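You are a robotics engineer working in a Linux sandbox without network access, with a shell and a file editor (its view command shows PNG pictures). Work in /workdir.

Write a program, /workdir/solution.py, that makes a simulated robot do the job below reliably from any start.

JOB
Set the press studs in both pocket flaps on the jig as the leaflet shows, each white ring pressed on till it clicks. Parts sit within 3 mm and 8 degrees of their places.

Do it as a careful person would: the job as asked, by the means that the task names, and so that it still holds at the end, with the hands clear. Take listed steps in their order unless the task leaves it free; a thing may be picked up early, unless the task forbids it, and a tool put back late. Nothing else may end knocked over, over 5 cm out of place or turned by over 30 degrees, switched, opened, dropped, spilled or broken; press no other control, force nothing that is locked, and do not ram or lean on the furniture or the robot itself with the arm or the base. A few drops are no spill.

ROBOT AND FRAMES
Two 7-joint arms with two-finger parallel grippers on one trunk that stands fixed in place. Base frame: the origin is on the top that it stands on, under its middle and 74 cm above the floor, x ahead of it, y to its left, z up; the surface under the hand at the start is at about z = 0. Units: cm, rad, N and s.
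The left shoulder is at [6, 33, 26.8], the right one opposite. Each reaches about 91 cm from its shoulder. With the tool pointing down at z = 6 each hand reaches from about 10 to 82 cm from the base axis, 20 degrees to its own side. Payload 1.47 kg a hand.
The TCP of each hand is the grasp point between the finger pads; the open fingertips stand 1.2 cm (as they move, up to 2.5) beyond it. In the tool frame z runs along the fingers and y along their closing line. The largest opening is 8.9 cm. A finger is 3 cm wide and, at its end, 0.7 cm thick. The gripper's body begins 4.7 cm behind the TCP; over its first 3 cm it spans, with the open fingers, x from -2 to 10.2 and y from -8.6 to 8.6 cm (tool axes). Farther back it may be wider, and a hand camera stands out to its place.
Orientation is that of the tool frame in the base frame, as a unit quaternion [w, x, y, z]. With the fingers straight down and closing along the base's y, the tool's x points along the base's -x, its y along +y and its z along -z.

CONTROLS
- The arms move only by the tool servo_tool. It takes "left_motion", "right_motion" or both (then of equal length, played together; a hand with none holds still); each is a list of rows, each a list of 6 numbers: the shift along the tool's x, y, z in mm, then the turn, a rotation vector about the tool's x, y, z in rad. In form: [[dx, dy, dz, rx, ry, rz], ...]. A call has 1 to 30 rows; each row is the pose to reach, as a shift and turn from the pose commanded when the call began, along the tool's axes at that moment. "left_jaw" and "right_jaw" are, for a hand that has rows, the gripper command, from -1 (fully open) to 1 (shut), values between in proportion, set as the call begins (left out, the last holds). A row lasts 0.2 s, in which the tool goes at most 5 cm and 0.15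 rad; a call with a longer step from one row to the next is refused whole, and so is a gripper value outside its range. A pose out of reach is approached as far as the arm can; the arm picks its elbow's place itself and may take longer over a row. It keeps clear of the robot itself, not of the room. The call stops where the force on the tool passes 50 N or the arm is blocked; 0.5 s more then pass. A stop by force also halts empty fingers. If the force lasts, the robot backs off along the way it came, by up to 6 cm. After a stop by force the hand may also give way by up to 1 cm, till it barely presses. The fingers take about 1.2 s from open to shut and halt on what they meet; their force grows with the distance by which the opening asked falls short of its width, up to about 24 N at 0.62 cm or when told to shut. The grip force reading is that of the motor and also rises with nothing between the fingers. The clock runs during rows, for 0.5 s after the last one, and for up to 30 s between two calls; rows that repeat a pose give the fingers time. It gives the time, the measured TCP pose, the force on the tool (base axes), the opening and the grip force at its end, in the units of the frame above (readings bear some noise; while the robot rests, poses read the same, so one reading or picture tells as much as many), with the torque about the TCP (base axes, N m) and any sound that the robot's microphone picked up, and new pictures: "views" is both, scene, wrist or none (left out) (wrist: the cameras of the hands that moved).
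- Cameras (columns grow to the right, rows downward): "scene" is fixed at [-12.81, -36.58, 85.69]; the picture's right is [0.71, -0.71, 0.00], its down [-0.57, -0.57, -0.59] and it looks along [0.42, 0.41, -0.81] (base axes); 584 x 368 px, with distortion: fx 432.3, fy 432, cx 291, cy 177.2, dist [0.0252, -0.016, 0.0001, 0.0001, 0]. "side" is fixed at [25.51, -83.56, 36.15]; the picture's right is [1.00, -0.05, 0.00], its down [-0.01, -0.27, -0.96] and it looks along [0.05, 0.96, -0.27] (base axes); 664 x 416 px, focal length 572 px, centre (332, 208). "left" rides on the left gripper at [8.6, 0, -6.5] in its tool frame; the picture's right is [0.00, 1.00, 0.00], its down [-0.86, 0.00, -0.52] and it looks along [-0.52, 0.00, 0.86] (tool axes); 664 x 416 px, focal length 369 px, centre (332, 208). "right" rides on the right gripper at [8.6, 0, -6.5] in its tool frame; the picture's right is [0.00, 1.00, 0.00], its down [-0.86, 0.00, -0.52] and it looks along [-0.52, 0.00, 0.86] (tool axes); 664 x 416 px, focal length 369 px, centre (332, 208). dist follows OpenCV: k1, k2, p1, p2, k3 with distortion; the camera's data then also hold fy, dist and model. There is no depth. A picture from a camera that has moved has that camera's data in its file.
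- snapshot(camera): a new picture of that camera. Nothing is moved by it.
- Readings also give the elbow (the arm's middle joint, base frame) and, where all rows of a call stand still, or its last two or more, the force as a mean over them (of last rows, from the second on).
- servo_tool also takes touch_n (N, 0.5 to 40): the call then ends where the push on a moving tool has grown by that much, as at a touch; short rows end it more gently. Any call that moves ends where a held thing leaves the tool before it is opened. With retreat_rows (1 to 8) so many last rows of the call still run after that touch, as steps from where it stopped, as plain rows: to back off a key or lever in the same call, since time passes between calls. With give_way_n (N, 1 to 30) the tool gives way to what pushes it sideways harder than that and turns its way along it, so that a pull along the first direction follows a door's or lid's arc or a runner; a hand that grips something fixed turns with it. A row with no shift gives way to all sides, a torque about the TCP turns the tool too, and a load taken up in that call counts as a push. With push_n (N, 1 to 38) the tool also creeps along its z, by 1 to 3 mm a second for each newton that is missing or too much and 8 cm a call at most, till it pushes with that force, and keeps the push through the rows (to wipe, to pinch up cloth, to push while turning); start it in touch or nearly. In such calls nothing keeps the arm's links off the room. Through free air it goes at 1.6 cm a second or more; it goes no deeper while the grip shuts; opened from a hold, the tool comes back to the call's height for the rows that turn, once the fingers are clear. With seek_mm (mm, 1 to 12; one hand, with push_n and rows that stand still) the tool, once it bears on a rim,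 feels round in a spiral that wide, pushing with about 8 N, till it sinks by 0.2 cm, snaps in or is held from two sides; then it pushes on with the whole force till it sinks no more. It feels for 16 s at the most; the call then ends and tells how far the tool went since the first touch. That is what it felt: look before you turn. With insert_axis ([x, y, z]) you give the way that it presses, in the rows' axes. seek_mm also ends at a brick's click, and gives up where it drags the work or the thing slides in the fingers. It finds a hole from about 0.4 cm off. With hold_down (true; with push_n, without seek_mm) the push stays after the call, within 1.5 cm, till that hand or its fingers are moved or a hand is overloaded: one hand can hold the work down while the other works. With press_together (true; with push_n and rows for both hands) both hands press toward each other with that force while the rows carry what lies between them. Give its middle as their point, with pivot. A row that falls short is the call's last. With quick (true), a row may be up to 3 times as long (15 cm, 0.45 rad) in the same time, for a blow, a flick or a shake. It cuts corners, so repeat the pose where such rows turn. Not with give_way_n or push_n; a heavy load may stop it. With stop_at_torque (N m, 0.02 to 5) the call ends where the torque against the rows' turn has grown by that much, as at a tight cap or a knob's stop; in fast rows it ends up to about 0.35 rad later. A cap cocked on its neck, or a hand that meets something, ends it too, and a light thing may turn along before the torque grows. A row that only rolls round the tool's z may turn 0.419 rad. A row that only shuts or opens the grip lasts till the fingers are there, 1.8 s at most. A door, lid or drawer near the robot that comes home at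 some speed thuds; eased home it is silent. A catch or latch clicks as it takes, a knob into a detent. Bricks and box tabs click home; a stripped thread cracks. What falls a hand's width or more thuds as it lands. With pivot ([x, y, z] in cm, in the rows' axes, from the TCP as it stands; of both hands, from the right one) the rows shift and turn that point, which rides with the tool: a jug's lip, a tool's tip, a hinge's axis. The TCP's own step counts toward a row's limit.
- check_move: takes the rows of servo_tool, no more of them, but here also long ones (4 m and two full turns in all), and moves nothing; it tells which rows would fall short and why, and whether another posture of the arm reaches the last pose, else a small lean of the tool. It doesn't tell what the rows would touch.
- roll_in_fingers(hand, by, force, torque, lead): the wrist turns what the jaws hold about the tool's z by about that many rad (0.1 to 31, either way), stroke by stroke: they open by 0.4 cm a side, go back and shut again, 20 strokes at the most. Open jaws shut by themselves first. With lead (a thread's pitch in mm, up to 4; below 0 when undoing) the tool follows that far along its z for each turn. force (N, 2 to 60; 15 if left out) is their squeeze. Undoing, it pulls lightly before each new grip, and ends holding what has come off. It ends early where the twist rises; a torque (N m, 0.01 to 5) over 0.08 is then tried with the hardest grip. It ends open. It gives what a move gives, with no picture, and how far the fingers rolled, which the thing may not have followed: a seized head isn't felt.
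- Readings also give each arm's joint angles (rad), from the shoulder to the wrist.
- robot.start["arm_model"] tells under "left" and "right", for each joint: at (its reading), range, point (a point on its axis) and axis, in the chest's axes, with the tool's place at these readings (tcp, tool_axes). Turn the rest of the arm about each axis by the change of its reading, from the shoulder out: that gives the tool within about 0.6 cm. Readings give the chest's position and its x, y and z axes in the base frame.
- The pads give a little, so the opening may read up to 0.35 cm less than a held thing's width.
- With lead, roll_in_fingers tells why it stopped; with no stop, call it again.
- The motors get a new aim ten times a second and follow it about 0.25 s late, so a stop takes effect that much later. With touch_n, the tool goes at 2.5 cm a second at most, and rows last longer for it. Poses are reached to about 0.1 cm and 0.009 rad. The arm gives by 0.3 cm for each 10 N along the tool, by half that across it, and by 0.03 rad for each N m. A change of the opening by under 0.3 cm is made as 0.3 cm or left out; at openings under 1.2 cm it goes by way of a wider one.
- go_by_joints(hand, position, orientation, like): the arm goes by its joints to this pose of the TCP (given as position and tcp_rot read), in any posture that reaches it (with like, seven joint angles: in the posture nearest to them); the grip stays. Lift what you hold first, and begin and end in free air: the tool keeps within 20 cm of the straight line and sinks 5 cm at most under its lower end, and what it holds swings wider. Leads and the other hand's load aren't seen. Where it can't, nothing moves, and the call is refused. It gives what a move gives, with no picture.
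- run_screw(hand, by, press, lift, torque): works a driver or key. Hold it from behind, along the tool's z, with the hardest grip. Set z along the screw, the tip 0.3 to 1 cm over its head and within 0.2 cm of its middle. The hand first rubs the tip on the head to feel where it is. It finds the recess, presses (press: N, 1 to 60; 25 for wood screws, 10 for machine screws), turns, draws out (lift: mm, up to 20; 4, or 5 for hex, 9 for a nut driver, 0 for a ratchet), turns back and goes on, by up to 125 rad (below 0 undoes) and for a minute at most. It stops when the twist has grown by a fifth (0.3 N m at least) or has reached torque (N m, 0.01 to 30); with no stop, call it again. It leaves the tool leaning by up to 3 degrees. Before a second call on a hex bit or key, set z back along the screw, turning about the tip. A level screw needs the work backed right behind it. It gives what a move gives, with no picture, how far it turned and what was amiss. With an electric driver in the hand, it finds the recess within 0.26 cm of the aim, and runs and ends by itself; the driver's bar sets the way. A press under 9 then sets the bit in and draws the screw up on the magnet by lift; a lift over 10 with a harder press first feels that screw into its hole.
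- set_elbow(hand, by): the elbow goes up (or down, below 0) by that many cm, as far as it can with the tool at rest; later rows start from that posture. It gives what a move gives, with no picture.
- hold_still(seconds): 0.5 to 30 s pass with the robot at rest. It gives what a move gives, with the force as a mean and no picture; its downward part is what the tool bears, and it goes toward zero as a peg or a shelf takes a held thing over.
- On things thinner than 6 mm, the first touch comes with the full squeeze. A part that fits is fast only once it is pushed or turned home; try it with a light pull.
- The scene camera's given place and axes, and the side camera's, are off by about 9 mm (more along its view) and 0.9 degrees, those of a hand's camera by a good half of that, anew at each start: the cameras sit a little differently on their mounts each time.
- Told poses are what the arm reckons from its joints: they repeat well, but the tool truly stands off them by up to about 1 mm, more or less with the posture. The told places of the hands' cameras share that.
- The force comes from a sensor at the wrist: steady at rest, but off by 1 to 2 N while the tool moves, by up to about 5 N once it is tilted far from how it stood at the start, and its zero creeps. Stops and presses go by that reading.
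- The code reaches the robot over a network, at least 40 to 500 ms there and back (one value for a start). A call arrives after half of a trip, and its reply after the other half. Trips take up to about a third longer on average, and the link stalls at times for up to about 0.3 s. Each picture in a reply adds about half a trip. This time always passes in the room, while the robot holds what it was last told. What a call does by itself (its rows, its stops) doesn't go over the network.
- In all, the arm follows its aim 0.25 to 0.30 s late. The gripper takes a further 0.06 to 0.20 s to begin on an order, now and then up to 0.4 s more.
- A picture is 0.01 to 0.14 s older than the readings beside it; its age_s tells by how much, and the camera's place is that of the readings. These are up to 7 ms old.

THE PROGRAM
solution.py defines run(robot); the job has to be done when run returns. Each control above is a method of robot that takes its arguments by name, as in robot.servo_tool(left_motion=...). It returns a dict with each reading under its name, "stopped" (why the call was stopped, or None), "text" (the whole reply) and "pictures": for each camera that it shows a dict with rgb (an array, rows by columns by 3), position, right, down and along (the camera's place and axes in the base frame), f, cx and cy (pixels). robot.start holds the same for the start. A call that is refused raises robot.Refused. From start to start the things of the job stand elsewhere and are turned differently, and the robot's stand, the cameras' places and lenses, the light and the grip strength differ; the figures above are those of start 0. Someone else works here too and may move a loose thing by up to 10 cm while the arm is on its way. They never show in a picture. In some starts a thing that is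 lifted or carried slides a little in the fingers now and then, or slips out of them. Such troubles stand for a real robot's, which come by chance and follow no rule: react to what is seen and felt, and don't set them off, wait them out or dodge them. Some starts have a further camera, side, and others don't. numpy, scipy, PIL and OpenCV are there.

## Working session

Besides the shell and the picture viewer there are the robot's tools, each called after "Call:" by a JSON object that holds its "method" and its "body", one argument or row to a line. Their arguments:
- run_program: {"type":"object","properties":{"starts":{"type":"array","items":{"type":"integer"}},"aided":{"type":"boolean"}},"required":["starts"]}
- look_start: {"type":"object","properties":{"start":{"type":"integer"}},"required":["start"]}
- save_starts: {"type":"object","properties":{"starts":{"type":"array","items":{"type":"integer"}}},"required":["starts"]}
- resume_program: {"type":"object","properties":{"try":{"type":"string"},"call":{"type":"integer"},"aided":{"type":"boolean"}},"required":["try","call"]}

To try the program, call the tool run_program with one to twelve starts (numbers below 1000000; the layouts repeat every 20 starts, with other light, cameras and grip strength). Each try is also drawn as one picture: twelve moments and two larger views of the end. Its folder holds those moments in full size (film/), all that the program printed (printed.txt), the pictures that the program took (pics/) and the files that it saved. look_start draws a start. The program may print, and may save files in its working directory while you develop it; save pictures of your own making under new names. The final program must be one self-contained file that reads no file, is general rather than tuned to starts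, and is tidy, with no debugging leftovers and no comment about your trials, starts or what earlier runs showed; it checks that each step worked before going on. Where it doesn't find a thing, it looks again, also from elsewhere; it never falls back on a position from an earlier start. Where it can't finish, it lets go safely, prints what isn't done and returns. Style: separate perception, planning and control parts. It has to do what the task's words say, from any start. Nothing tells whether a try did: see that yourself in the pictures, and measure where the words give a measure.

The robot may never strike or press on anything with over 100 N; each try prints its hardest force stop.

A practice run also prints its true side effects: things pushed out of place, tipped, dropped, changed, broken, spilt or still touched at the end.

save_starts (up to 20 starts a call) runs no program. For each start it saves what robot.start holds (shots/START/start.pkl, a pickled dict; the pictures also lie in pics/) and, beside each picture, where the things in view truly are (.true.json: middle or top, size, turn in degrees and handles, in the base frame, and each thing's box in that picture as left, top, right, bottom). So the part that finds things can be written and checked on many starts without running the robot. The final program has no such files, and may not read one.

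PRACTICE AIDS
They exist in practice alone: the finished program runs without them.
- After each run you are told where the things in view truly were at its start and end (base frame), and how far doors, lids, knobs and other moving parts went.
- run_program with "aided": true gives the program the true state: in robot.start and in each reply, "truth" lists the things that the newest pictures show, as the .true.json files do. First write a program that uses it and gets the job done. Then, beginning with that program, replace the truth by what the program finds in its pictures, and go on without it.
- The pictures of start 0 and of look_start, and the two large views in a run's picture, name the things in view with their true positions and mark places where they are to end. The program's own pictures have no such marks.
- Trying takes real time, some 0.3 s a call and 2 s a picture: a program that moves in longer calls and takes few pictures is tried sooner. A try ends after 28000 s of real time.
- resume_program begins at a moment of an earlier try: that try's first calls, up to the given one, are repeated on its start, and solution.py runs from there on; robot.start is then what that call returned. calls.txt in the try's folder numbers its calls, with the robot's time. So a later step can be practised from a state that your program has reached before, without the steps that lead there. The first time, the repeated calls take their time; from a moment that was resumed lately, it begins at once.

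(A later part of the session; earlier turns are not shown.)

```bash
cd /workdir; cat src/c_perception.py
```

```text
# ======================================================================================================
# Perception
# ======================================================================================================

MOUNT_SLACK = np.array([0.5, 0.5, 0.8, 0.01, 0.01, 0.01])
JIG_SLACK = (1, 1, 0, 0, 0, 0.1)
CLEAR_STEP = 0.03
FLAP_RED = 0.75
LEVEL_TILTS = {'cap': [0], 'ring': [0, np.pi]}
LEANING_TILTS = {'cap': np.radians([30, 131]), 'ring': np.radians([30, 90, 150])}
MOST_TILT = {'cap': 2.6, 'ring': np.inf, 'flap': 0.9}


class View:
    """A hand camera's picture. Mount is that camera's correction, shared by all of its pictures."""

    def __init__(self, picture, mount, tool, opening):
        self.mount, self.tool = mount, tool
        axes = Rotation.from_matrix(np.transpose([picture['right'], picture['down'], picture['along']]))
        self.told = make_pose(picture['position'], axes.as_rotvec())
        self.focal, self.centre = picture['f'], np.array([picture['cx'], picture['cy']]) - 0.5
        self.clear = self._beside_fingers(picture['rgb'].shape[:2], opening)
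        self.channels = self._channels(picture['rgb'].astype(np.float32), self.clear > 0)

    @staticmethod
    def _channels(rgb, clear):
        """Redness with the flap's stitches closed, blueness up to that of a cap, lightness and whiteness."""
        red = np.log((rgb[..., 0] + 8) / (rgb[..., 1] + 8))
        red = cv2.morphologyEx(red, cv2.MORPH_CLOSE, cv2.getStructuringElement(cv2.MORPH_ELLIPSE, (7, 7)))
        red -= np.median(red[clear])
        balanced = rgb / np.median(rgb[clear & (red < FLAP_RED / 2)], axis=0)
        blue = np.log(balanced + 0.3) @ np.float32([-0.75, -0.75, 1.5])
        return {'red': red, 'blue': np.minimum(blue, 0.5), 'light': balanced.mean(axis=2), 'white': balanced.min(axis=2)}

    def _beside_fingers(self, shape, opening):
        mask = np.ones(shape, np.uint8)
        tip = fingertip_reach(opening)
        for side in (-1, 1):
            inner = side * opening / 2
            for part in (box((-1.65, 1.65), (inner - side * 0.2, inner + side * 1.0), (-2, tip + 0.2)),
                         box((-1.8, 1.8), (inner, inner + side * 2.6), (-3, tip - 2.3))):
                cv2.fillConvexPoly(mask, cv2.convexHull(self.project(apply(self.tool, part)).astype(np.int32)), 0)
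        mask[:4], mask[-4:], mask[:, :4], mask[:, -4:] = 0, 0, 0, 0
        return mask

    def hiding(self, solids, margin=0):
        """The same view with these solids blanked out, and so many pixels around them."""
        view = copy.copy(self)
        view.clear = self.clear.copy()
        for solid in solids:
            hull = cv2.convexHull(np.round(self.project(solid)).astype(np.int32))
            cv2.fillConvexPoly(view.clear, hull, 0)
            cv2.polylines(view.clear, [hull], True, 0, 1 + 2 * margin)
        return view

    @property
    def camera(self):
        return stepped(self.told, self.mount)

    def project(self, points):
        camera = self.camera
        local = (points - camera[:3, 3]) @ camera[:3, :3]
        return self.centre + self.focal * local[..., :2] / np.maximum(local[..., 2:], 0.5)

    def at_height(self, pixels, z):
        """The points at that height which these pixels show."""
        camera = self.camera
        flat = (np.asarray(pixels, float) - self.centre) / self.focal
        rays = np.concatenate([flat, np.ones_like(flat[..., :1])], axis=-1) @ camera[:3, :3].T
        return camera[:3, 3] + rays * (z - camera[2, 3]) / np.minimum(rays[..., 2:], -0.05)

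    def sample(self, image, pixels):
        return map_coordinates(image, [pixels[..., 1], pixels[..., 0]], order=1, mode='nearest')

    def shows(self, pixels):
        return self.sample(self.clear.astype(np.float32), pixels) > 0.99


class TopView:
    """A view redrawn as seen from straight above, true to scale (points per cm) at one height."""

    def __init__(self, view, z, scale):
        self.view, self.scale = view, scale
        rows, columns = view.clear.shape
        corners = view.at_height([(0, 0), (columns, 0), (0, rows), (columns, rows)], z)[:, :2]
        span = 1.3 * (view.camera[2, 3] - z)
        low = np.maximum(corners.min(axis=0), view.camera[:2, 3] - span)
        high = np.minimum(corners.max(axis=0), view.camera[:2, 3] + span)
        xs, ys = np.meshgrid(np.arange(low[0], high[0], 1 / scale), np.arange(low[1], high[1], 1 / scale))
        self.points = np.stack([xs, ys, np.full_like(xs, z)], axis=-1)
        self.pixels = view.project(self.points)
        self.blur = max(0.5 * view.focal / (view.camera[2, 3] - z) / scale, 0.3)
        self.shown = view.shows(self.pixels)
        self.light = np.where(self.shown, self.image('light'), np.float32(1))

    def image(self, channel):
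        return self.view.sample(cv2.GaussianBlur(self.view.channels[channel], (0, 0), self.blur), self.pixels)

    def most_on(self, image, loop):
        """For each point, the image's highest value on a closed line that is given relative to it."""
        corners = np.round(loop[:, :2] * self.scale).astype(np.int32)
        half = np.abs(corners).max()
        return cv2.dilate(image, cv2.polylines(np.zeros((2 * half + 1,) * 2, np.uint8), [corners + half], True, 1))

    def peaks(self, score, least):
        return (score == cv2.dilate(score, np.ones((15, 15), np.uint8))) & (score > least) & self.shown

    def draw(self, solids, half):
        """A template that is 1 on these solids, which lie about the origin, and 0 elsewhere."""
        template = np.zeros((2 * half + 1, 2 * half + 1), np.float32)
        for solid in solids:
            corners = np.round(16 * (solid[:, :2] * self.scale + half)).astype(np.int32)
            cv2.fillConvexPoly(template, cv2.convexHull(corners), 1, shift=4)
        return template

    def match(self, template):
        """How well a template, centred on each point, correlates with the lightness."""
        half = len(template) // 2
        padded = cv2.copyMakeBorder(self.light, half, half, half, half, cv2.BORDER_CONSTANT, value=1)
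        softened = cv2.GaussianBlur(template.astype(np.float32), (0, 0), 0.9)
        return cv2.matchTemplate(padded, softened, cv2.TM_CCOEFF_NORMED)


def spot_jig(view):
    """The empty jig's rough pose from the dark pattern of its rests, or None."""
    top = TopView(view, 3.6, 4)
    best_score, best_pose = 0.5, None
    for yaw in np.radians(np.arange(-45, 46, 3)):
        rests = [apply(level_pose((0, 0, 0), yaw), np.vstack(rest_solids(*die))) for die in DIES]
        _, score, _, (column, row) = cv2.minMaxLoc(top.match(1 - top.draw(rests, 36)))
        if score > best_score:
            best_score, best_pose = score, level_pose(top.points[row, column] * [1, 1, 0], yaw)
    if best_pose is None:
        return None
    rests = view.project(apply(best_pose, [rest_solids(*die)[0].mean(axis=0) for die in DIES]))
    return best_pose if view.shows(rests).all() and view.sample(view.channels['light'], rests).max() < 0.85 else None


def distinct(bodies):
    """Of bodies at the same place, the first."""
    return [body for k, body in enumerate(bodies) if nearest(bodies[:k], body.position, 1.4) is None]


def spot_caps(view, z):
    """Blue patches of a cap's size. The lower level catches a cap that glare has made pale."""
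    blue, caps = cv2.GaussianBlur(view.channels['blue'], (0, 0), 1), []
    for level, least_area in ((0.27, 0.6), (0.17, 1.5)):
        mask = cv2.morphologyEx((blue > level) * view.clear, cv2.MORPH_CLOSE, np.ones((5, 5), np.uint8))
        for contour in cv2.findContours(mask, cv2.RETR_EXTERNAL, cv2.CHAIN_APPROX_NONE)[0]:
            rim = view.at_height(contour[:, 0], z)[:, :2].astype(np.float32)
            moments = cv2.moments(rim)
            if least_area < moments['m00'] < 5.5 and np.ptp(rim, axis=0).max() < 3.6:
                middle = (moments['m10'] / moments['m00'], moments['m01'] / moments['m00'], z)
                caps.append(Body('cap', level_pose(middle)))
    return distinct(caps)


def lying_rings(top):
    """Rings by the bands of their grooved face, or by the hole in their plain face."""
    radius = np.hypot(*np.mgrid[-14:15, -14:15]) / top.scale
    grooved = np.select([radius < 0.27, radius < 0.42, radius < 0.69, radius < 0.96], [0.1, 0.9, 0.65, 1.0], 0.45)
    face, tint = circle(0.6, 0), np.maximum(top.image('red'), top.image('blue'))
    holed = (-top.most_on(-top.light, face) > np.maximum(1.25 * top.light, 0.7)) & (top.most_on(tint, face) < 0.2)
    points = [*top.points[top.peaks(top.match(grooved), 0.55)],
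              *top.points[top.peaks(top.match(radius[6:-6, 6:-6] > 0.32) * holed, 0.68)]]
    return [Body('ring', level_pose(point - [0, 0, RING_HALF])) for point in points]


def standing_rings(top):
    """Rings on their edge, by a bar that is whiter than all around it."""
    white = cv2.GaussianBlur(np.where(top.shown, top.image('white'), np.float32(9)), (0, 0), 0.7)
    corners, yaws = np.array([(1, 1, 0), (1, -1, 0), (-1, -1, 0), (-1, 1, 0)]), np.radians(np.arange(0, 180, 15))
    ratios = []
    for yaw in yaws:
        bar, around = (apply(level_pose((0, 0, 0), yaw), corners * size) for size in ((0.12, 0.55, 0), (0.72, 1.3, 0)))
        ratios.append(-top.most_on(-white, bar) / np.maximum(top.most_on(white, around), 0.8))
    peaks = top.peaks(np.max(ratios, axis=0), 1.07)
    return [Body('ring', level_pose(point - [0, 0, RING_RADIUS], yaw) @ make_pose(turn=(0, np.pi / 2, 0)))
            for point, yaw in zip(top.points[peaks], yaws[np.argmax(ratios, axis=0)[peaks]])]


def spot_rings(view, z):
    top = TopView(view, z + RING_HALF, 12)
    return distinct(lying_rings(top) + standing_rings(top))


def spot_flaps(view, z):
    """Lays a flap's shape over what is red, one flap after the other; support is the share of it that is red."""
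    top = TopView(view, z, 3)
    votes = np.where(top.image('red') > FLAP_RED, 1, -1).astype(np.float32) * top.shown
    flaps = []
    for _ in DIE_ROWS:
        choices = []
        for yaw in np.radians(np.arange(0, 360, 6)):
            shape = top.draw(Body('flap', level_pose((0, 0, 0), yaw)).solids, 23)
            tally = cv2.filter2D(votes, -1, shape / shape.sum(), borderType=cv2.BORDER_CONSTANT)
            _, share, _, (column, row) = cv2.minMaxLoc(tally)
            choices.append(Body('flap', level_pose(top.points[row, column], yaw), support=share))
        flap = max(choices, key=lambda choice: choice.support)
        if flap.support > 0.25:
            flaps.append(flap)
            local = apply(np.linalg.inv(flap.pose), top.points)
            votes[(np.abs(local[..., :2]) < [FLAP_HALF_WIDTH + 0.7, FLAP_HALF_LENGTH + 1]).all(axis=2)] = 0
    return flaps


SPOTTERS = {'cap': spot_caps, 'flap': spot_flaps, 'ring': spot_rings}


def nearest(bodies, place, within):
    bodies = [body for body in bodies if distance(body.position, place) < within]
    return min(bodies, key=lambda body: distance(body.position, place), default=None)


def inside(pixels, hull, margin):
    """Which pixels lie within a convex hull, as OpenCV orders it, grown by a margin."""
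    edges = np.roll(hull, -1, axis=0) - hull
    normals = edges[:, ::-1] * [1, -1] / np.maximum(np.linalg.norm(edges, axis=1, keepdims=True), 1e-9)
    return (np.einsum('pek,ek->pe', pixels[:, None] - hull, normals) < margin).all(axis=1)


def hull_of(pixels):
    return cv2.convexHull(pixels.astype(np.float32), returnPoints=False)[:, 0]


def outline_points(view, pose, outline, covers):
    """Evenly spread points on the visible part of an outline: in the body's frame, as pixels, and their normals."""
    corners = [view.project(apply(pose, solid)) for solid in outline.solids]
    loops = [hull_of(pixels) for pixels in corners]
    hulls = [pixels[loop] for pixels, loop in zip(corners, loops)]
    parts = []
    for solid, loop, hull in zip(outline.solids, loops, hulls):
        edges = np.roll(hull, -1, axis=0) - hull
        lengths = np.maximum(np.linalg.norm(edges, axis=1), 1e-9)
        ends = np.cumsum(lengths)
        along = np.arange(1, ends[-1], max(2.5, ends[-1] / 150))
        k = np.searchsorted(ends, along)
        share = 1 - (ends[k] - along) / lengths[k]
        points = solid[loop[k]] + share[:, None] * (solid[np.roll(loop, -1)[k]] - solid[loop[k]])
        pixels = view.project(apply(pose, points))
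        normals = edges[k, ::-1] * [1, -1] / lengths[k, None]
        keep = view.shows(pixels) & ((lengths[k] < 12) | (np.minimum(share, 1 - share) * lengths[k] > 3))
        for other in [h for h in hulls if h is not hull] + covers:
            keep &= ~inside(pixels + normals, other, 1.0)
        parts.append((points[keep], pixels[keep], normals[keep]))
    return [np.concatenate(column) for column in zip(*parts)]


def find_steps(view, outline, pixels, normals, reach):
    """Along each normal, the offset and the strength of the clearest step within reach pixels."""
    offsets = np.arange(-reach - 1, reach + 1.01, 0.25)
    sideways = normals[:, None, None, ::-1] * [1, -1] * np.array([-1, 0, 1])[:, None]
    grid = pixels[:, None, None] + normals[:, None, None] * offsets[:, None, None] + sideways
    profiles = view.sample(view.channels[outline.channel], grid).mean(axis=2)
    slopes = 4 * gaussian_filter1d(profiles, 2.5, axis=1, order=1, mode='nearest')
    slopes = slopes * outline.polarity if outline.polarity else np.abs(slopes)
    slopes *= view.shows(grid[:, :, 1])
    peak = np.argmax((slopes * (1 - 0.4 * (offsets / (reach + 1)) ** 2))[:, 4:-4], axis=1) + 4
    before, top, after = (slopes[np.arange(len(peak)), peak + shift] for shift in (-1, 0, 1))
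    fine = np.clip(0.5 * (before - after) / np.minimum(before - 2 * top + after, -1e-9), -1, 1)
    return offsets[peak] + 0.25 * fine, top


def match_edges(view, body, covers, reach):
    """Pairs the body's outline with steps in the picture: points, where they are seen, normals, strengths."""
    hulls = [pixels[hull_of(pixels)] for pixels in map(view.project, covers)]
    sight = np.linalg.solve(body.pose, view.camera)[:3, 3]
    outlines = [outline for outline in SHAPES[body.kind]
                if not outline.face or outline.face * sight[2] > 0.35 * np.linalg.norm(sight)]
    parts = []
    for outline in [outline for outline in outlines if outline.polarity or reach <= 7] or outlines:
        points, pixels, normals = outline_points(view, body.pose, outline, hulls)
        if body.kind == 'jig':
            bare = view.sample(view.channels['red'], pixels) < FLAP_RED / 2
            points, pixels, normals = points[bare], pixels[bare], normals[bare]
        offsets, strengths = find_steps(view, outline, pixels, normals, reach)
        parts.append((points, pixels + offsets[:, None] * normals, normals, strengths))
    return [np.concatenate(column) for column in zip(*parts)]


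def fit(bodies, views, reaches, mount=None):
    """Moves the bodies, and the mount if given, till their outlines lie on the edges in the views.

    Bodies come from the lowest to the highest: each may be hidden by the later ones.
    """
    guesses = [body.pose for body in bodies]
    slack = np.concatenate([body.slack for body in bodies] + [MOUNT_SLACK * (mount is not None)])
    free = np.flatnonzero(slack)
    state = np.zeros(len(slack))
    if mount is not None:
        state[-6:] = mount

    def misses(state, matches):
        for k, (body, guess) in enumerate(zip(bodies, guesses)):
            body.pose = stepped(guess, state[6 * k:6 * k + 6])
        if mount is not None:
            mount[:] = state[-6:]
        return [((view.project(apply(body.pose, points)) - seen) * normals).sum(axis=1)
                for view, body, points, seen, normals, _ in matches]

    for reach in reaches:
        matches = []
        for k, body in enumerate(bodies):
            above = [solid for other in bodies[k + 1:] for solid in other.solids]
            matches += [(view, body, *match_edges(view, body, above, reach)) for view in views]
        trust = np.clip(np.concatenate([match[-1] for match in matches]) / CLEAR_STEP - 0.5, 0, 1)
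        for _ in range(3):
            miss = np.concatenate(misses(state, matches))
            nudges = 1e-3 * np.diag(slack)[free]
            slopes = np.array([np.concatenate(misses(state + nudge, matches)) - miss for nudge in nudges]) * 1e3
            weights = 0.25 * trust / (1 + (miss / max(0.6, reach / 3)) ** 2)
            pull = (slopes * weights) @ miss + state[free] / slack[free]
            state[free] -= slack[free] * np.linalg.solve((slopes * weights) @ slopes.T + np.eye(len(free)), pull)
        final = misses(state, matches)
    for body in bodies:
        hits = np.concatenate([(np.abs(miss) < 1) & (match[-1] > CLEAR_STEP)
                               for miss, match in zip(final, matches) if match[1] is body])
        body.support, body.evidence = hits.sum() / max(len(hits), 12), 2 * hits.sum() - len(hits)


def crossing(rays):
    """The point nearest to rays that are given as an origin and one more point."""
    matrix, total = np.zeros((3, 3)), np.zeros(3)
    for origin, point in rays:
        direction = (point - origin) / np.linalg.norm(point - origin)
        across = np.eye(3) - np.outer(direction, direction)
        matrix, total = matrix + across, total + across @ origin
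    return np.linalg.solve(matrix, total)


def measure(spots, views):
    """The pose of a loose thing that was spotted in each of the views; None if no pose explains them.

    Of poses that fit alike, a level one is preferred.
    """
    kind = spots[0].kind
    if kind == 'flap':
        view, spot = max(zip(views, spots), key=lambda pair: pair[1].support)
        bodies = [Body(kind, level_pose(view.at_height(view.project(spot.position), z), yaw_of(spot.pose) + turn),
                       (1, 1, 1, 0.2, 0.2, 0.2)) for z in (1.5, 3, 4.5) for turn in (0, np.pi)]
        reaches = (30, 20, 12, 7, 4, 2)
    else:
        middle = crossing([(view.camera[:3, 3], spot.position) for view, spot in zip(views, spots)])
        bodies = [Body(kind, make_pose(middle, (0, tilt, 0)), (0.5, 0.5, 0.5, 0, 0, 0)) for tilt in LEVEL_TILTS[kind]]
        bodies += [Body(kind, level_pose(middle, yaw) @ make_pose(turn=(0, tilt, 0)), (0.5, 0.5, 0.5, 0.3, 0.3, 0))
                   for tilt in LEANING_TILTS[kind] for yaw in np.arange(8) * np.pi / 4]
        reaches = (7, 7, 4, 3, 2)
    for body in bodies:
        fit([body], views, reaches)
    likely = [body for body in bodies if body.support > 0.6 and tilt_of(body.pose) < MOST_TILT[kind]]
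    return max(likely, key=lambda body: body.evidence * (1 if body.slack[3] else 1.15), default=None)


def refind(kind, pose, views, slack, reach=6):
    """The thing as it is seen at about that pose."""
    body = Body(kind, pose, slack)
    fit([body], views, (reach, (reach + 2) // 2, 3, 2))
    return body
```

```bash
cd /workdir; cat src/d_planning.py src/e_control.py
```

```text
# ======================================================================================================
# Planning
# ======================================================================================================

SIDES = {'right': -1, 'left': 1}
EASY_ROLL, MOST_ROLL = 2.2, 2.75
CARRY_HEIGHT = 9.0
SURVEY_HEIGHT, SURVEY_LEAN = 26.0, 0.54
NEAREST_REACH, FARTHEST_REACH, WRIST_BEHIND_TCP = 19.8, 70.8, 24.7
UPRIGHT = np.radians(12)
ALL_YAWS = np.radians(np.arange(-180, 180, 10))
RELEASE_LEANS = np.radians(np.arange(-26, 58))

# Where the camera looks straight down from (x, y, tool yaw): over the bench, and in the jig's frame.
BENCH_STATIONS = [(37, -5, 0), (37, -20, 0), (32, 8, -1.0), (45, -5, -2.6), (27, -12, 0), (27, 10, -1.6)]
JIG_STATIONS = [(10, 0, 0), (-7, 0, 0), (0, 20, -1.6), (12, 0, -2.6), (5, -20, 0), (-8, 15, -2.4), (-6, -14, -1.6),
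                (15, 18, -1.6), (15, -18, -1.6)]
# Views of the jig (turn from its front, offset of the TCP beyond it, height).
CALIBRATION_VIEWS = [(2.6, 0, 15), (2.6, 5, 10), (1.3, 3, 11), (0, 5, 10), (0, 0, 16)]
INSPECTION_VIEWS = [(0, 1.5, 15), (1.3, 1.5, 15)]


def shoulder(side):
    return np.array([6.0, 33.0 * SIDES[side]])


def bearing(side, position):
    x, y = np.asarray(position)[:2] - shoulder(side)
    return np.arctan2(y, x)


def wrist_roll(side, position, yaw):
    """About the last joint's angle. It ends at pi, where the camera points at the arm's own shoulder."""
    return wrap(SIDES[side] * (yaw - bearing(side, position)) - np.pi)


def yaw_for_roll(side, position, roll):
    return bearing(side, position) + SIDES[side] * (roll + np.pi)


def easy_yaw(side, position, yaw):
    roll = wrist_roll(side, position, yaw)
    return yaw if abs(roll) < EASY_ROLL else yaw_for_roll(side, position, -EASY_ROLL)


def upright_joints(side, tool):
    return [float(-SIDES[side] * bearing(side, wrist_of(tool))), 0, 0, 2.2, 0, 0.9, float(tool_roll(side, tool))]


def wrist_of(tool):
    return apply(tool, (0, 0, -WRIST_BEHIND_TCP))


def overreach(side, wrist):
    """By how much the wrist would be too near its shoulder or too far from it."""
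    span = distance(wrist, shoulder(side))
    return max(NEAREST_REACH - span, span - FARTHEST_REACH, 0)


def sides_for(place):
    """The arms that may reach a place, in the order in which to try them."""
    return sorted((side for side in SIDES if overreach(side, place) < 10), key=lambda side: overreach(side, place))


def tool_roll(side, tool):
    return wrist_roll(side, wrist_of(tool), yaw_of(tool))


def arc_path(side, start, goal, last_joint):
    """The wrist's way round the shoulder that keeps the last joint in its range, as a function on 0..1."""
    def polar(tool):
        wrist = wrist_of(tool)
        return np.array([distance(wrist, shoulder(side)), bearing(side, wrist), tool[2, 3], tool_roll(side, tool),
                         lean_of(tool), bank_of(tool)])

    first = polar(start)
    first[3] = last_joint + wrap(first[3] - last_joint)
    change = polar(goal) - first

    def path(share):
        radius, angle, z, roll, lean, bank = first + share * change
        wrist = shoulder(side) + radius * np.array([np.cos(angle), np.sin(angle)])
        tool = tool_pose((0, 0, z), yaw_for_roll(side, wrist, roll), lean, bank)
        return shifted(tool, (*(wrist - wrist_of(tool)[:2]), 0))

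    return path


def view_pose(side, place, yaw, beyond, height, lean=0.0):
    """The tool at that height and so far beyond the place, as seen from its camera."""
    position = np.r_[place[:2], height]
    for _ in range(3):
        yaw = easy_yaw(side, position, yaw)
        position = np.array([place[0] + beyond * np.cos(yaw), place[1] + beyond * np.sin(yaw), height])
    return tool_pose(position, yaw, lean)


def survey_pose(side, place, yaw):
    """The camera looking straight down at the place, turned as near to that yaw as leaves the arm unfolded."""
    tools = [view_pose(side, place, -SIDES[side] * yaw + turn, 4.0, SURVEY_HEIGHT, SURVEY_LEAN)
             for turn in (0, 0.8, -0.8, 1.6, -1.6, 2.4, -2.4)]
    return max(tools, key=lambda tool: min(distance(wrist_of(tool), shoulder(side)), 30))


def park_pose(side):
    return tool_pose((38, 27 * SIDES[side], 50), SIDES[side])


def gripper_points(*openings):
    """Points on the fingers at each opening, and on the hand, its camera and the wrist, in the tool's frame."""
    across = np.linspace(-1.5, 1.5, 7)
    parts = [box(np.linspace(-2, 10.2, 5), np.linspace(0, 8.6, 4), (-4.7, -7.7)), box((11.5,), (0, 3), (-6.5, -10))]
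    for opening in openings:
        tip, inner = fingertip_reach(opening), opening / 2
        parts += [box(across, (inner, inner + 0.35, inner + 0.7), (tip,)), box(across, (inner + 0.8,), (tip - 1.2,)),
                  box(across, (inner + 1.4,), (tip - 2.4,)), box((-1.8, 0, 1.8), (inner + 2.6,), (-1.5,))]
    half = np.vstack(parts)
    return np.vstack([half, half * [1, -1, 1]] + [circle(5.5, z, corners=12) for z in (-9, -15, -21, -27)])


class Site:
    """What stands on the bench, as upright blocks with rounded corners."""

    # In the jig's frame: x, y, half length, half width, radius around that, top.
    FIXED = ([(5, 0, 16, 30, 0, BOARD_TOP), (0, 0, 7.9, 7.6, 0.8, PLATE_TOP)]
             + [(x, y, 0, 0, 1.3, DIE_TOP) for x, y in DIES]
             + [(x + 3.55, np.sign(y) * 4.69, 0.77, 1.69, 0, 3.58) for x, y in DIES]
             + [(x + 4.55, np.sign(y) * 4.69, 0.23, 1.69, 0, 4.15) for x, y in DIES]
             + [(x, y, 0, 0, 0.8, 1.7) for x in (-5.5, 0.5) for y in (15.5, 21.5)]
             + [(x, y, 0, 0, 0.6, 1.5) for x in (-5.5, 0.5) for y in (-15.5, -21.5)]
             + [(x + 0.6, y + end, 2.3, 0.6, 0, 2.3) for x, y in FLAP_RAILS for end in (-4.7, 4.7)])
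    # In the base frame: the trunk's foot, its bracket and its pole, which leans back, and the arms' columns.
    ROBOT = ([(0, 0, 0, 0, 5, 8), (0, 0, 7.2, 3, 0, 11.3), (-1, 0, 0, 0, 3.2, 20), (-12, 0, 9, 0, 3, 90)]
             + [(*shoulder(side), 0, 0, radius, top) for side in SIDES for radius, top in ((7, 30), (9.5, 2.5))])
    # The leaflet leans back from behind the board.
    LEAFLET_FOOT, LEAFLET_SLOPE, LEAFLET_HALF_WIDTH = 22.3, 0.73, 27
    # In a flap's frame: x, y, yaw, half length, half width.
    FLAP = ([(0, 0, 0, FLAP_HALF_WIDTH, 3.81), (1.385, 0, 0, 1.55, FLAP_HALF_LENGTH)]
            + [(-0.825, side * 4.575, side * 0.81, 2.0, 1.0) for side in (1, -1)])

    def __init__(self, jig, things=()):
        self.jig = jig
        blocks = [(*apply(jig, (x, y, 0))[:2], yaw_of(jig), *size) for x, y, *size in self.FIXED]
        blocks += [(x, y, 0, *size) for x, y, *size in self.ROBOT]
        for thing in things:
            for solid in thing.solids:
                middle, top = solid.mean(axis=0), solid[:, 2].max()
                if thing.kind == 'flap':
                    blocks += [(*apply(thing.pose, (x, y, 0))[:2], yaw_of(thing.pose) + yaw, *size, 0.05, top)
                               for x, y, yaw, *size in self.FLAP]
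                else:
                    blocks.append((*middle[:2], 0, 0, 0, distance(solid.T, middle).max() + 0.12, top))
        self.blocks = np.array(blocks, float).T

    def _beside(self, points):
        """How far each point is from each block, seen from above."""
        x, y, yaw, half_length, half_width, radius, _ = self.blocks
        dx, dy = points[:, :1] - x, points[:, 1:2] - y
        along = np.abs(dx * np.cos(yaw) + dy * np.sin(yaw)) - half_length
        across = np.abs(dy * np.cos(yaw) - dx * np.sin(yaw)) - half_width
        return np.hypot(np.maximum(along, 0), np.maximum(across, 0)) - radius

    def _before_leaflet(self, points):
        x, y, z = apply(np.linalg.inv(self.jig), points).T
        return np.maximum(0.8 * (self.LEAFLET_FOOT + self.LEAFLET_SLOPE * z - x), np.abs(y) - self.LEAFLET_HALF_WIDTH)

    def height(self, points):
        return np.where(self._beside(np.atleast_2d(points)) <= 0, self.blocks[6], 0).max(axis=1)

    def clearance(self, points):
        gaps = np.maximum(self._beside(points), points[:, 2:] - self.blocks[6])
        return min(gaps.min(), points[:, 2].min(), self._before_leaflet(points).min())

    def may_hold(self, place):
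        """Whether a loose thing can lie there: not where the leaflet's drawings or the robot are."""
        ground = np.array([[place[0], place[1], 0.0]])
        tall = self.blocks[6] > 7
        return self._before_leaflet(ground)[0] > 0 and self._beside(ground)[0, tall].min() > 2.5

    def free_places(self, near, radius=3.0):
        """Flat, empty places on and before the board, the nearest first."""
        grid = apply(self.jig, box(np.arange(-17, 18, 1.5), np.arange(-26, 27, 1.5), (0,)))
        patch = np.vstack([circle(radius * share, 0, corners=16) for share in (0.3, 0.65, 1)])
        heights = self.height((grid[:, None] + patch).reshape(-1, 3)).reshape(len(grid), -1)
        grid[:, 2] = heights.max(axis=1)
        flat = grid[(np.ptp(heights, axis=1) == 0) & (grid[:, 2] <= BOARD_TOP)]
        return sorted(flat, key=lambda place: distance(place, near))


class Grasp:
    """The tool's pose, the opening to come with, the one to ask for, and the width of what is then held."""

    def __init__(self, tool, opening, squeeze, width, cost):
        self.tool, self.opening, self.squeeze, self.width, self.cost = tool, opening, squeeze, width, cost


def pinch(point, yaw, lean, ahead, depth, width, bank=0.0):
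    """The tool pose that has the point between its pads, so far toward the camera and so far in from the tips."""
    return tool_pose(point, yaw, lean, bank) @ make_pose((-ahead, 0, depth - fingertip_reach(width)))


# Ways to pinch a stud: the tool's lean in degrees, ahead, depth, the room between the fingers and it, and a cost.
# A prong is taken off centre, so that the camera still sees the head. Leaning pinches reach nearer and farther,
# and let the hand turn a fallen stud further round.
PRONG_PINCHES = [(0, 0.8, 0.37, 1.1, 0), (0, 1.05, 0.3, 0.8, 2), (0, 0.3, 0.3, 0.8, 4),
                 (20, -1.15, 0.2, 1.1, 9), (-17, 1.15, 0.2, 1.1, 10)]
WALL_PINCHES = [(0, 0, 0.17, 1.1, 0), (0, 0.7, 0.1, 0.6, 3), (0, 0, 0, 0.6, 4), (0, 1.1, 0, 0.6, 6),
                (0, -1.1, 0, 0.6, 6), (20, -1.1, 0.1, 1.1, 11), (-17, 1.1, 0.1, 1.1, 12)]
TURN_OVER_PINCHES = [(56, -1.33, 0.17, 1.1, -15)]
LEANING_PINCHES = [(0, ahead, depth, room, abs(ahead))
                   for ahead in (0, 0.6, -0.6, 1, -1) for depth, room in ((0.35, 0.85), (0.22, 0.65))]
LYING_PINCHES = [(lean, ahead, depth, room, cost - 8)
                 for lean, ahead, cost in ((-15, -0.1, 0), (-15, 0.4, 1), (-12, -0.5, 1), (-15, 1.0, 3), (-8, -1.0, 4))
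                 for depth, room in ((0.35, 0.85), (0.22, 0.65))]


def stud_grasps(stud):
    """Pinches on a cap or ring. A tilted one is taken by its level diameter, about which the hand can right it."""
    tilt, point = tilt_of(stud.pose), stud.position
    width = 2 * (CAP_RADIUS if stud.kind == 'cap' else RING_RADIUS)
    facing = np.arctan2(stud.pose[1, 2], stud.pose[0, 2])
    if tilt < UPRIGHT and stud.kind == 'cap':
        point, width = apply(stud.pose, (0, 0, 0.6)), 2 * PRONG_RADIUS
        ways = [(yaw, 0, PRONG_PINCHES) for yaw in ALL_YAWS]
    elif min(tilt, np.pi - tilt) < UPRIGHT:
        ways = [(yaw, 0, WALL_PINCHES + TURN_OVER_PINCHES * int(tilt > UPRIGHT)) for yaw in ALL_YAWS]
    else:
        lying = LYING_PINCHES * int(tilt > np.radians(55))
        ways = [(facing + turn + skew, 8 * abs(skew), pinches) for skew in (0, 0.15, -0.15, 0.3, -0.3)
                for turn, pinches in ((0, LEANING_PINCHES), (np.pi, LEANING_PINCHES + lying))]
    return [Grasp(pinch(point, yaw, np.radians(lean), ahead, depth, width), width + room, 0, width, cost + extra)
            for yaw, extra, pinches in ways for lean, ahead, depth, room, cost in pinches]


def flap_grasps(flap):
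    """Light pinches across the flap's width, square to its face."""
    width = 2 * FLAP_HALF_WIDTH
    tools = [flap.pose @ tool_pose((0, 0, 0), yaw) for yaw in (-np.pi / 2, np.pi / 2)]
    return [Grasp(pinch(flap.position, yaw_of(tool), lean_of(tool), ahead, depth, width, bank_of(tool)),
                  width + room, width - 0.23, width, cost + 2 * abs(ahead))
            for depth, room, cost in ((0.55, 1.3, 0), (0.55, 0.7, 1), (0.3, 0.7, 3), (0.15, 0.7, 10), (0, 0.7, 20))
            for ahead in range(-4, 5) for tool in tools]


def is_ready(held):
    """Whether a thing sits in the fingers so that it can go into its slot."""
    return tilt_of(held.pose) > np.pi - UPRIGHT and abs(held.position[0]) < 1.25


def effort(side, tool, now):
    """Grows with the wrist's way to this pose and near the arm's limits; infinite beyond the wrist's end stop."""
    roll = tool_roll(side, tool)
    if abs(roll) > MOST_ROLL:
        return np.inf
    way = abs(roll - tool_roll(side, now))
    beyond = overreach(side, wrist_of(tool))
    return way + 4 * max(abs(roll) - EASY_ROLL, 0) + 3 * abs(roll * lean_of(tool)) + 20 * min(beyond, 1) + beyond


def crowding(gap):
    return 20 * max(0.35 - gap, 0) if gap > 0.03 else np.inf


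def ranked(costs, choices):
    """The cheapest choices, then an ever thinner selection of the others."""
    order = [k for k in np.argsort(costs, kind='stable') if np.isfinite(costs[k])]
    return [choices[k] for rank, k in enumerate(order) if rank % (1 + rank // 8) == 0][:30]


def plan_grasps(site, side, now, thing):
    """The ways to take the thing that touch nothing else, the best first."""
    grasps = flap_grasps(thing) if thing.kind == 'flap' else stud_grasps(thing)
    costs = []
    for grasp in grasps:
        points = gripper_points(grasp.opening, (grasp.opening + grasp.width) / 2, grasp.width)
        costs.append(grasp.cost + crowding(site.clearance(apply(grasp.tool, points))) + effort(side, grasp.tool, now))
    return ranked(costs, grasps)


def plan_shoves(site, side, now, stud):
    """First and last poses of strokes with which the shut fingers can push a stud toward open ground."""
    points, strokes, costs = gripper_points(0), [], []
    for heading in yaw_of(site.jig) + np.radians(np.arange(0, 360, 15)):
        way = np.array([np.cos(heading), np.sin(heading), 0])
        track = [stud.position + circle(0.6, 0, corners=8) + length * way for length in (1, 2, 3, 4)]
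        free = sum(np.clip(site.clearance(place), -0.2, 0.3) for place in track)
        for turn, behind in ((0, 2.8), (np.pi, 2.8), (np.pi / 2, 2.0), (-np.pi / 2, 2.0)):
            for aside in (0, 0.3, -0.3):
                start = pinch(stud.position - behind * way + aside * np.cross(way, (0, 0, 1)), heading + turn, 0, 0, 0, 0)
                gap = min(site.clearance(apply(start, points) + length * way) for length in np.arange(0, 4.1, 0.5))
                strokes.append((start, shifted(start, 4 * way)))
                costs.append(crowding(gap) - 10 * free + 3 * abs(aside) + effort(side, start, now))
    return ranked(costs, strokes)


def plan_looks(site, side, now, place, height, opening, taken):
    """Poses over the place whose cameras stand well apart from the views taken, the nearest first."""
    tools = [tool_pose(place, yaw, lean) @ make_pose((0, 0, -height)) for lean in (0, 0.35, -0.25) for yaw in ALL_YAWS]
    points = gripper_points(opening)
    return ranked([effort(side, tool, now) + 20 * abs(lean_of(tool))
                   if site.clearance(apply(tool, points)) > 1 and all(
                       abs(wrap(yaw_of(tool) - yaw_of(view.tool))) > 0.75 for view in taken) else np.inf
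                   for tool in tools], tools)


def tool_for(pose, grip):
    """The tool pose that brings a thing, held at grip in the tool's frame, to that pose."""
    return pose @ np.linalg.inv(grip)


def plan_set_downs(site, side, now, held, opening):
    """Tool poses that leave a held cap or ring on a free place, as upright as the hand can turn it."""
    uprightness = np.sin(RELEASE_LEANS) * held.pose[0, 2] - np.cos(RELEASE_LEANS) * held.pose[2, 2]
    lean = RELEASE_LEANS[np.argmax(uprightness)] if uprightness.max() > -0.3 else 0.0
    points = np.vstack([gripper_points(opening), *held.solids])
    tools, costs = [], []
    for place in [p for p in site.free_places(now[:3, 3]) if 24 < distance(p, shoulder(side)) < 64][:60:2]:
        for yaw in ALL_YAWS[::2]:
            tool = tool_pose(place, yaw, lean) @ make_pose(-held.position)
            tool[2, 3] += place[2] + 0.12 - apply(tool, points)[:, 2].min()
            hand = apply(tool, points)
            if site.clearance(hand) > 0.1 and site.clearance(hand[points[:, 2] < -4]) > 1.2:
                tools.append(tool)
                costs.append(0.1 * distance(place, now[:3, 3]) + effort(side, tool, now))
    return ranked(costs, tools)


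# ======================================================================================================
# Control
# ======================================================================================================

class Setback(Exception):
    """A step did not work out; the job looks at how things stand and tries again."""


class OutOfReach(Setback):
    """This arm cannot get there; the other one may."""


class Arm:
    """One arm with its gripper and camera."""

    ROW_TURN = 0.13
    LEG_ROWS = 17
    GIVE = 0.038  # how far the commanded pose runs ahead of the tool for each newton

    def __init__(self, robot, side):
        self.robot, self.side = robot, side
        self.reply = robot.start
        self.aim = self.pose
        self.mount = np.zeros(6)
        self.calibrated = False

    def read(self, name):
        return self.reply[f'{self.side}_{name}']

    @property
    def pose(self):
        w, x, y, z = self.read('tcp_rot')
        return make_pose(self.read('position'), Rotation.from_quat([x, y, z, w]).as_rotvec())

    @property
    def opening(self):
        return self.read('opening')

    @property
    def twisted(self):
        return abs(self.read('joint angles')[2]) > 0.6

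    def _rows(self, poses):
        rows, last_turn = [], np.zeros(3)
        for pose in poses:
            shift, turn = np.split(pose_step(self.aim, pose), 2)
            if turn @ last_turn < -1:
                turn = turn * (1 - 2 * np.pi / np.linalg.norm(turn))
            rows.append([*(10 * shift).tolist(), *turn.tolist()])
            last_turn = turn
        return rows

    def _servo(self, poses, opening=None, **options):
        """Plays poses as rows. Rows count from the commanded pose, which is tracked against the readings."""
        options[f'{self.side}_motion'] = self._rows(poses)
        if opening is not None:
            options[f'{self.side}_jaw'] = float(np.clip(1 - 2 * opening / FULL_OPENING, -1, 1))
        try:
            self.reply = self.robot.servo_tool(**options)
        except self.robot.Refused as refusal:
            raise Setback(refusal) from refusal
        miss = pose_step(poses[-1], self.pose)
        shift, turn = np.linalg.norm(miss[:3]), np.linalg.norm(miss[3:])
        lost = self.reply['stopped'] or shift > 0.2 or turn > 0.02
        self.aim = self.pose if lost else stepped(poses[-1], 0.4 * miss)
        return not self.reply['stopped'] and shift < 0.8 and turn < 0.06

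    def _path(self, goal):
        return arc_path(self.side, self.aim, goal, self.read('joint angles')[6])

    def move(self, goal, opening=None, row_step=4.0):
        """Moves through free air, starting and ending gently."""
        path = self._path(goal)
        steps = np.array([pose_step(path(share), path(share + 0.1)) for share in np.arange(0, 0.95, 0.1)])
        length, turn = (10 * np.linalg.norm(part, axis=1).max() for part in (steps[:, :3], steps[:, 3:]))
        if length < 0.15 and turn < 0.02 and (opening is None or abs(opening - self.opening) < 0.3):
            return
        rows = max(length / row_step, turn / self.ROW_TURN, 0.5)
        legs = int(np.ceil(rows / self.LEG_ROWS))
        for leg in range(legs):
            t = np.linspace(0, 1, int(np.ceil(1.5 * rows / legs)) + 2)[1:]
            poses = [path((leg + s) / legs) for s in t * t * (3 - 2 * t)]
            if not self._servo(poses + poses[-1:], opening):
                raise Setback(self.reply['stopped'] or 'a pose was out of reach')

    def move_by_joints(self, goal):
        """Moves in the upright posture, with the elbow in the plane of shoulder and hand."""
        x, y, z, w = Rotation.from_matrix(goal[:3, :3]).as_quat().tolist()
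        try:
            self.reply = self.robot.go_by_joints(hand=self.side, position=goal[:3, 3].tolist(),
                                                 orientation=[w, x, y, z], like=upright_joints(self.side, goal))
        except self.robot.Refused:
            self.move(goal)
        else:
            self.aim = self.pose

    def reaches(self, *goals):
        """Whether the arm can go to the first goal and from there straight to the others."""
        path = self._path(goals[0])
        rows = self._rows([path(s) for s in np.linspace(0.1, 1, 10)] + list(goals[1:]))
        try:
            return 'every row is in reach' in self.robot.check_move(**{f'{self.side}_motion': rows})['text']
        except self.robot.Refused:
            return False

    def feel(self, goal, force, row_step=0.1):
        """Goes straight toward goal and stops at a touch; tells whether there was one."""
        step = pose_step(self.aim, goal)
        count = int(np.clip(np.ceil(np.linalg.norm(step[:3]) / row_step), 1, 29))
        poses = [stepped(self.aim, step * (k + 1) / count) for k in range(count)]
        self._servo(poses + poses[-1:], touch_n=force)
        return bool(self.reply['stopped'])

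    def press(self, *forces):
        """Pushes down with one force after the other till something clicks, and eases off; tells whether it did."""
        for force in forces:
            self._servo([self.aim] * 3, push_n=force)
            clicked = 'snap' in str(self.reply.get('heard'))
            if clicked:
                break
        self.aim = shifted(self.pose, (0, 0, -self.GIVE * self.read('contact_force')[2]))
        self._servo([self.pose] * 3)
        return clicked

    def set_fingers(self, opening):
        self._servo([self.aim], opening)

    def rise(self, height):
        """Goes straight up to that height, if below it."""
        if self.aim[2, 3] < height - 0.1:
            self.move(at_least(self.aim, height), row_step=1.5)

    def look(self):
        picture = self.robot.snapshot(camera=self.side)['pictures'][self.side]
        return View(picture, self.mount, self.pose, self.opening)
```

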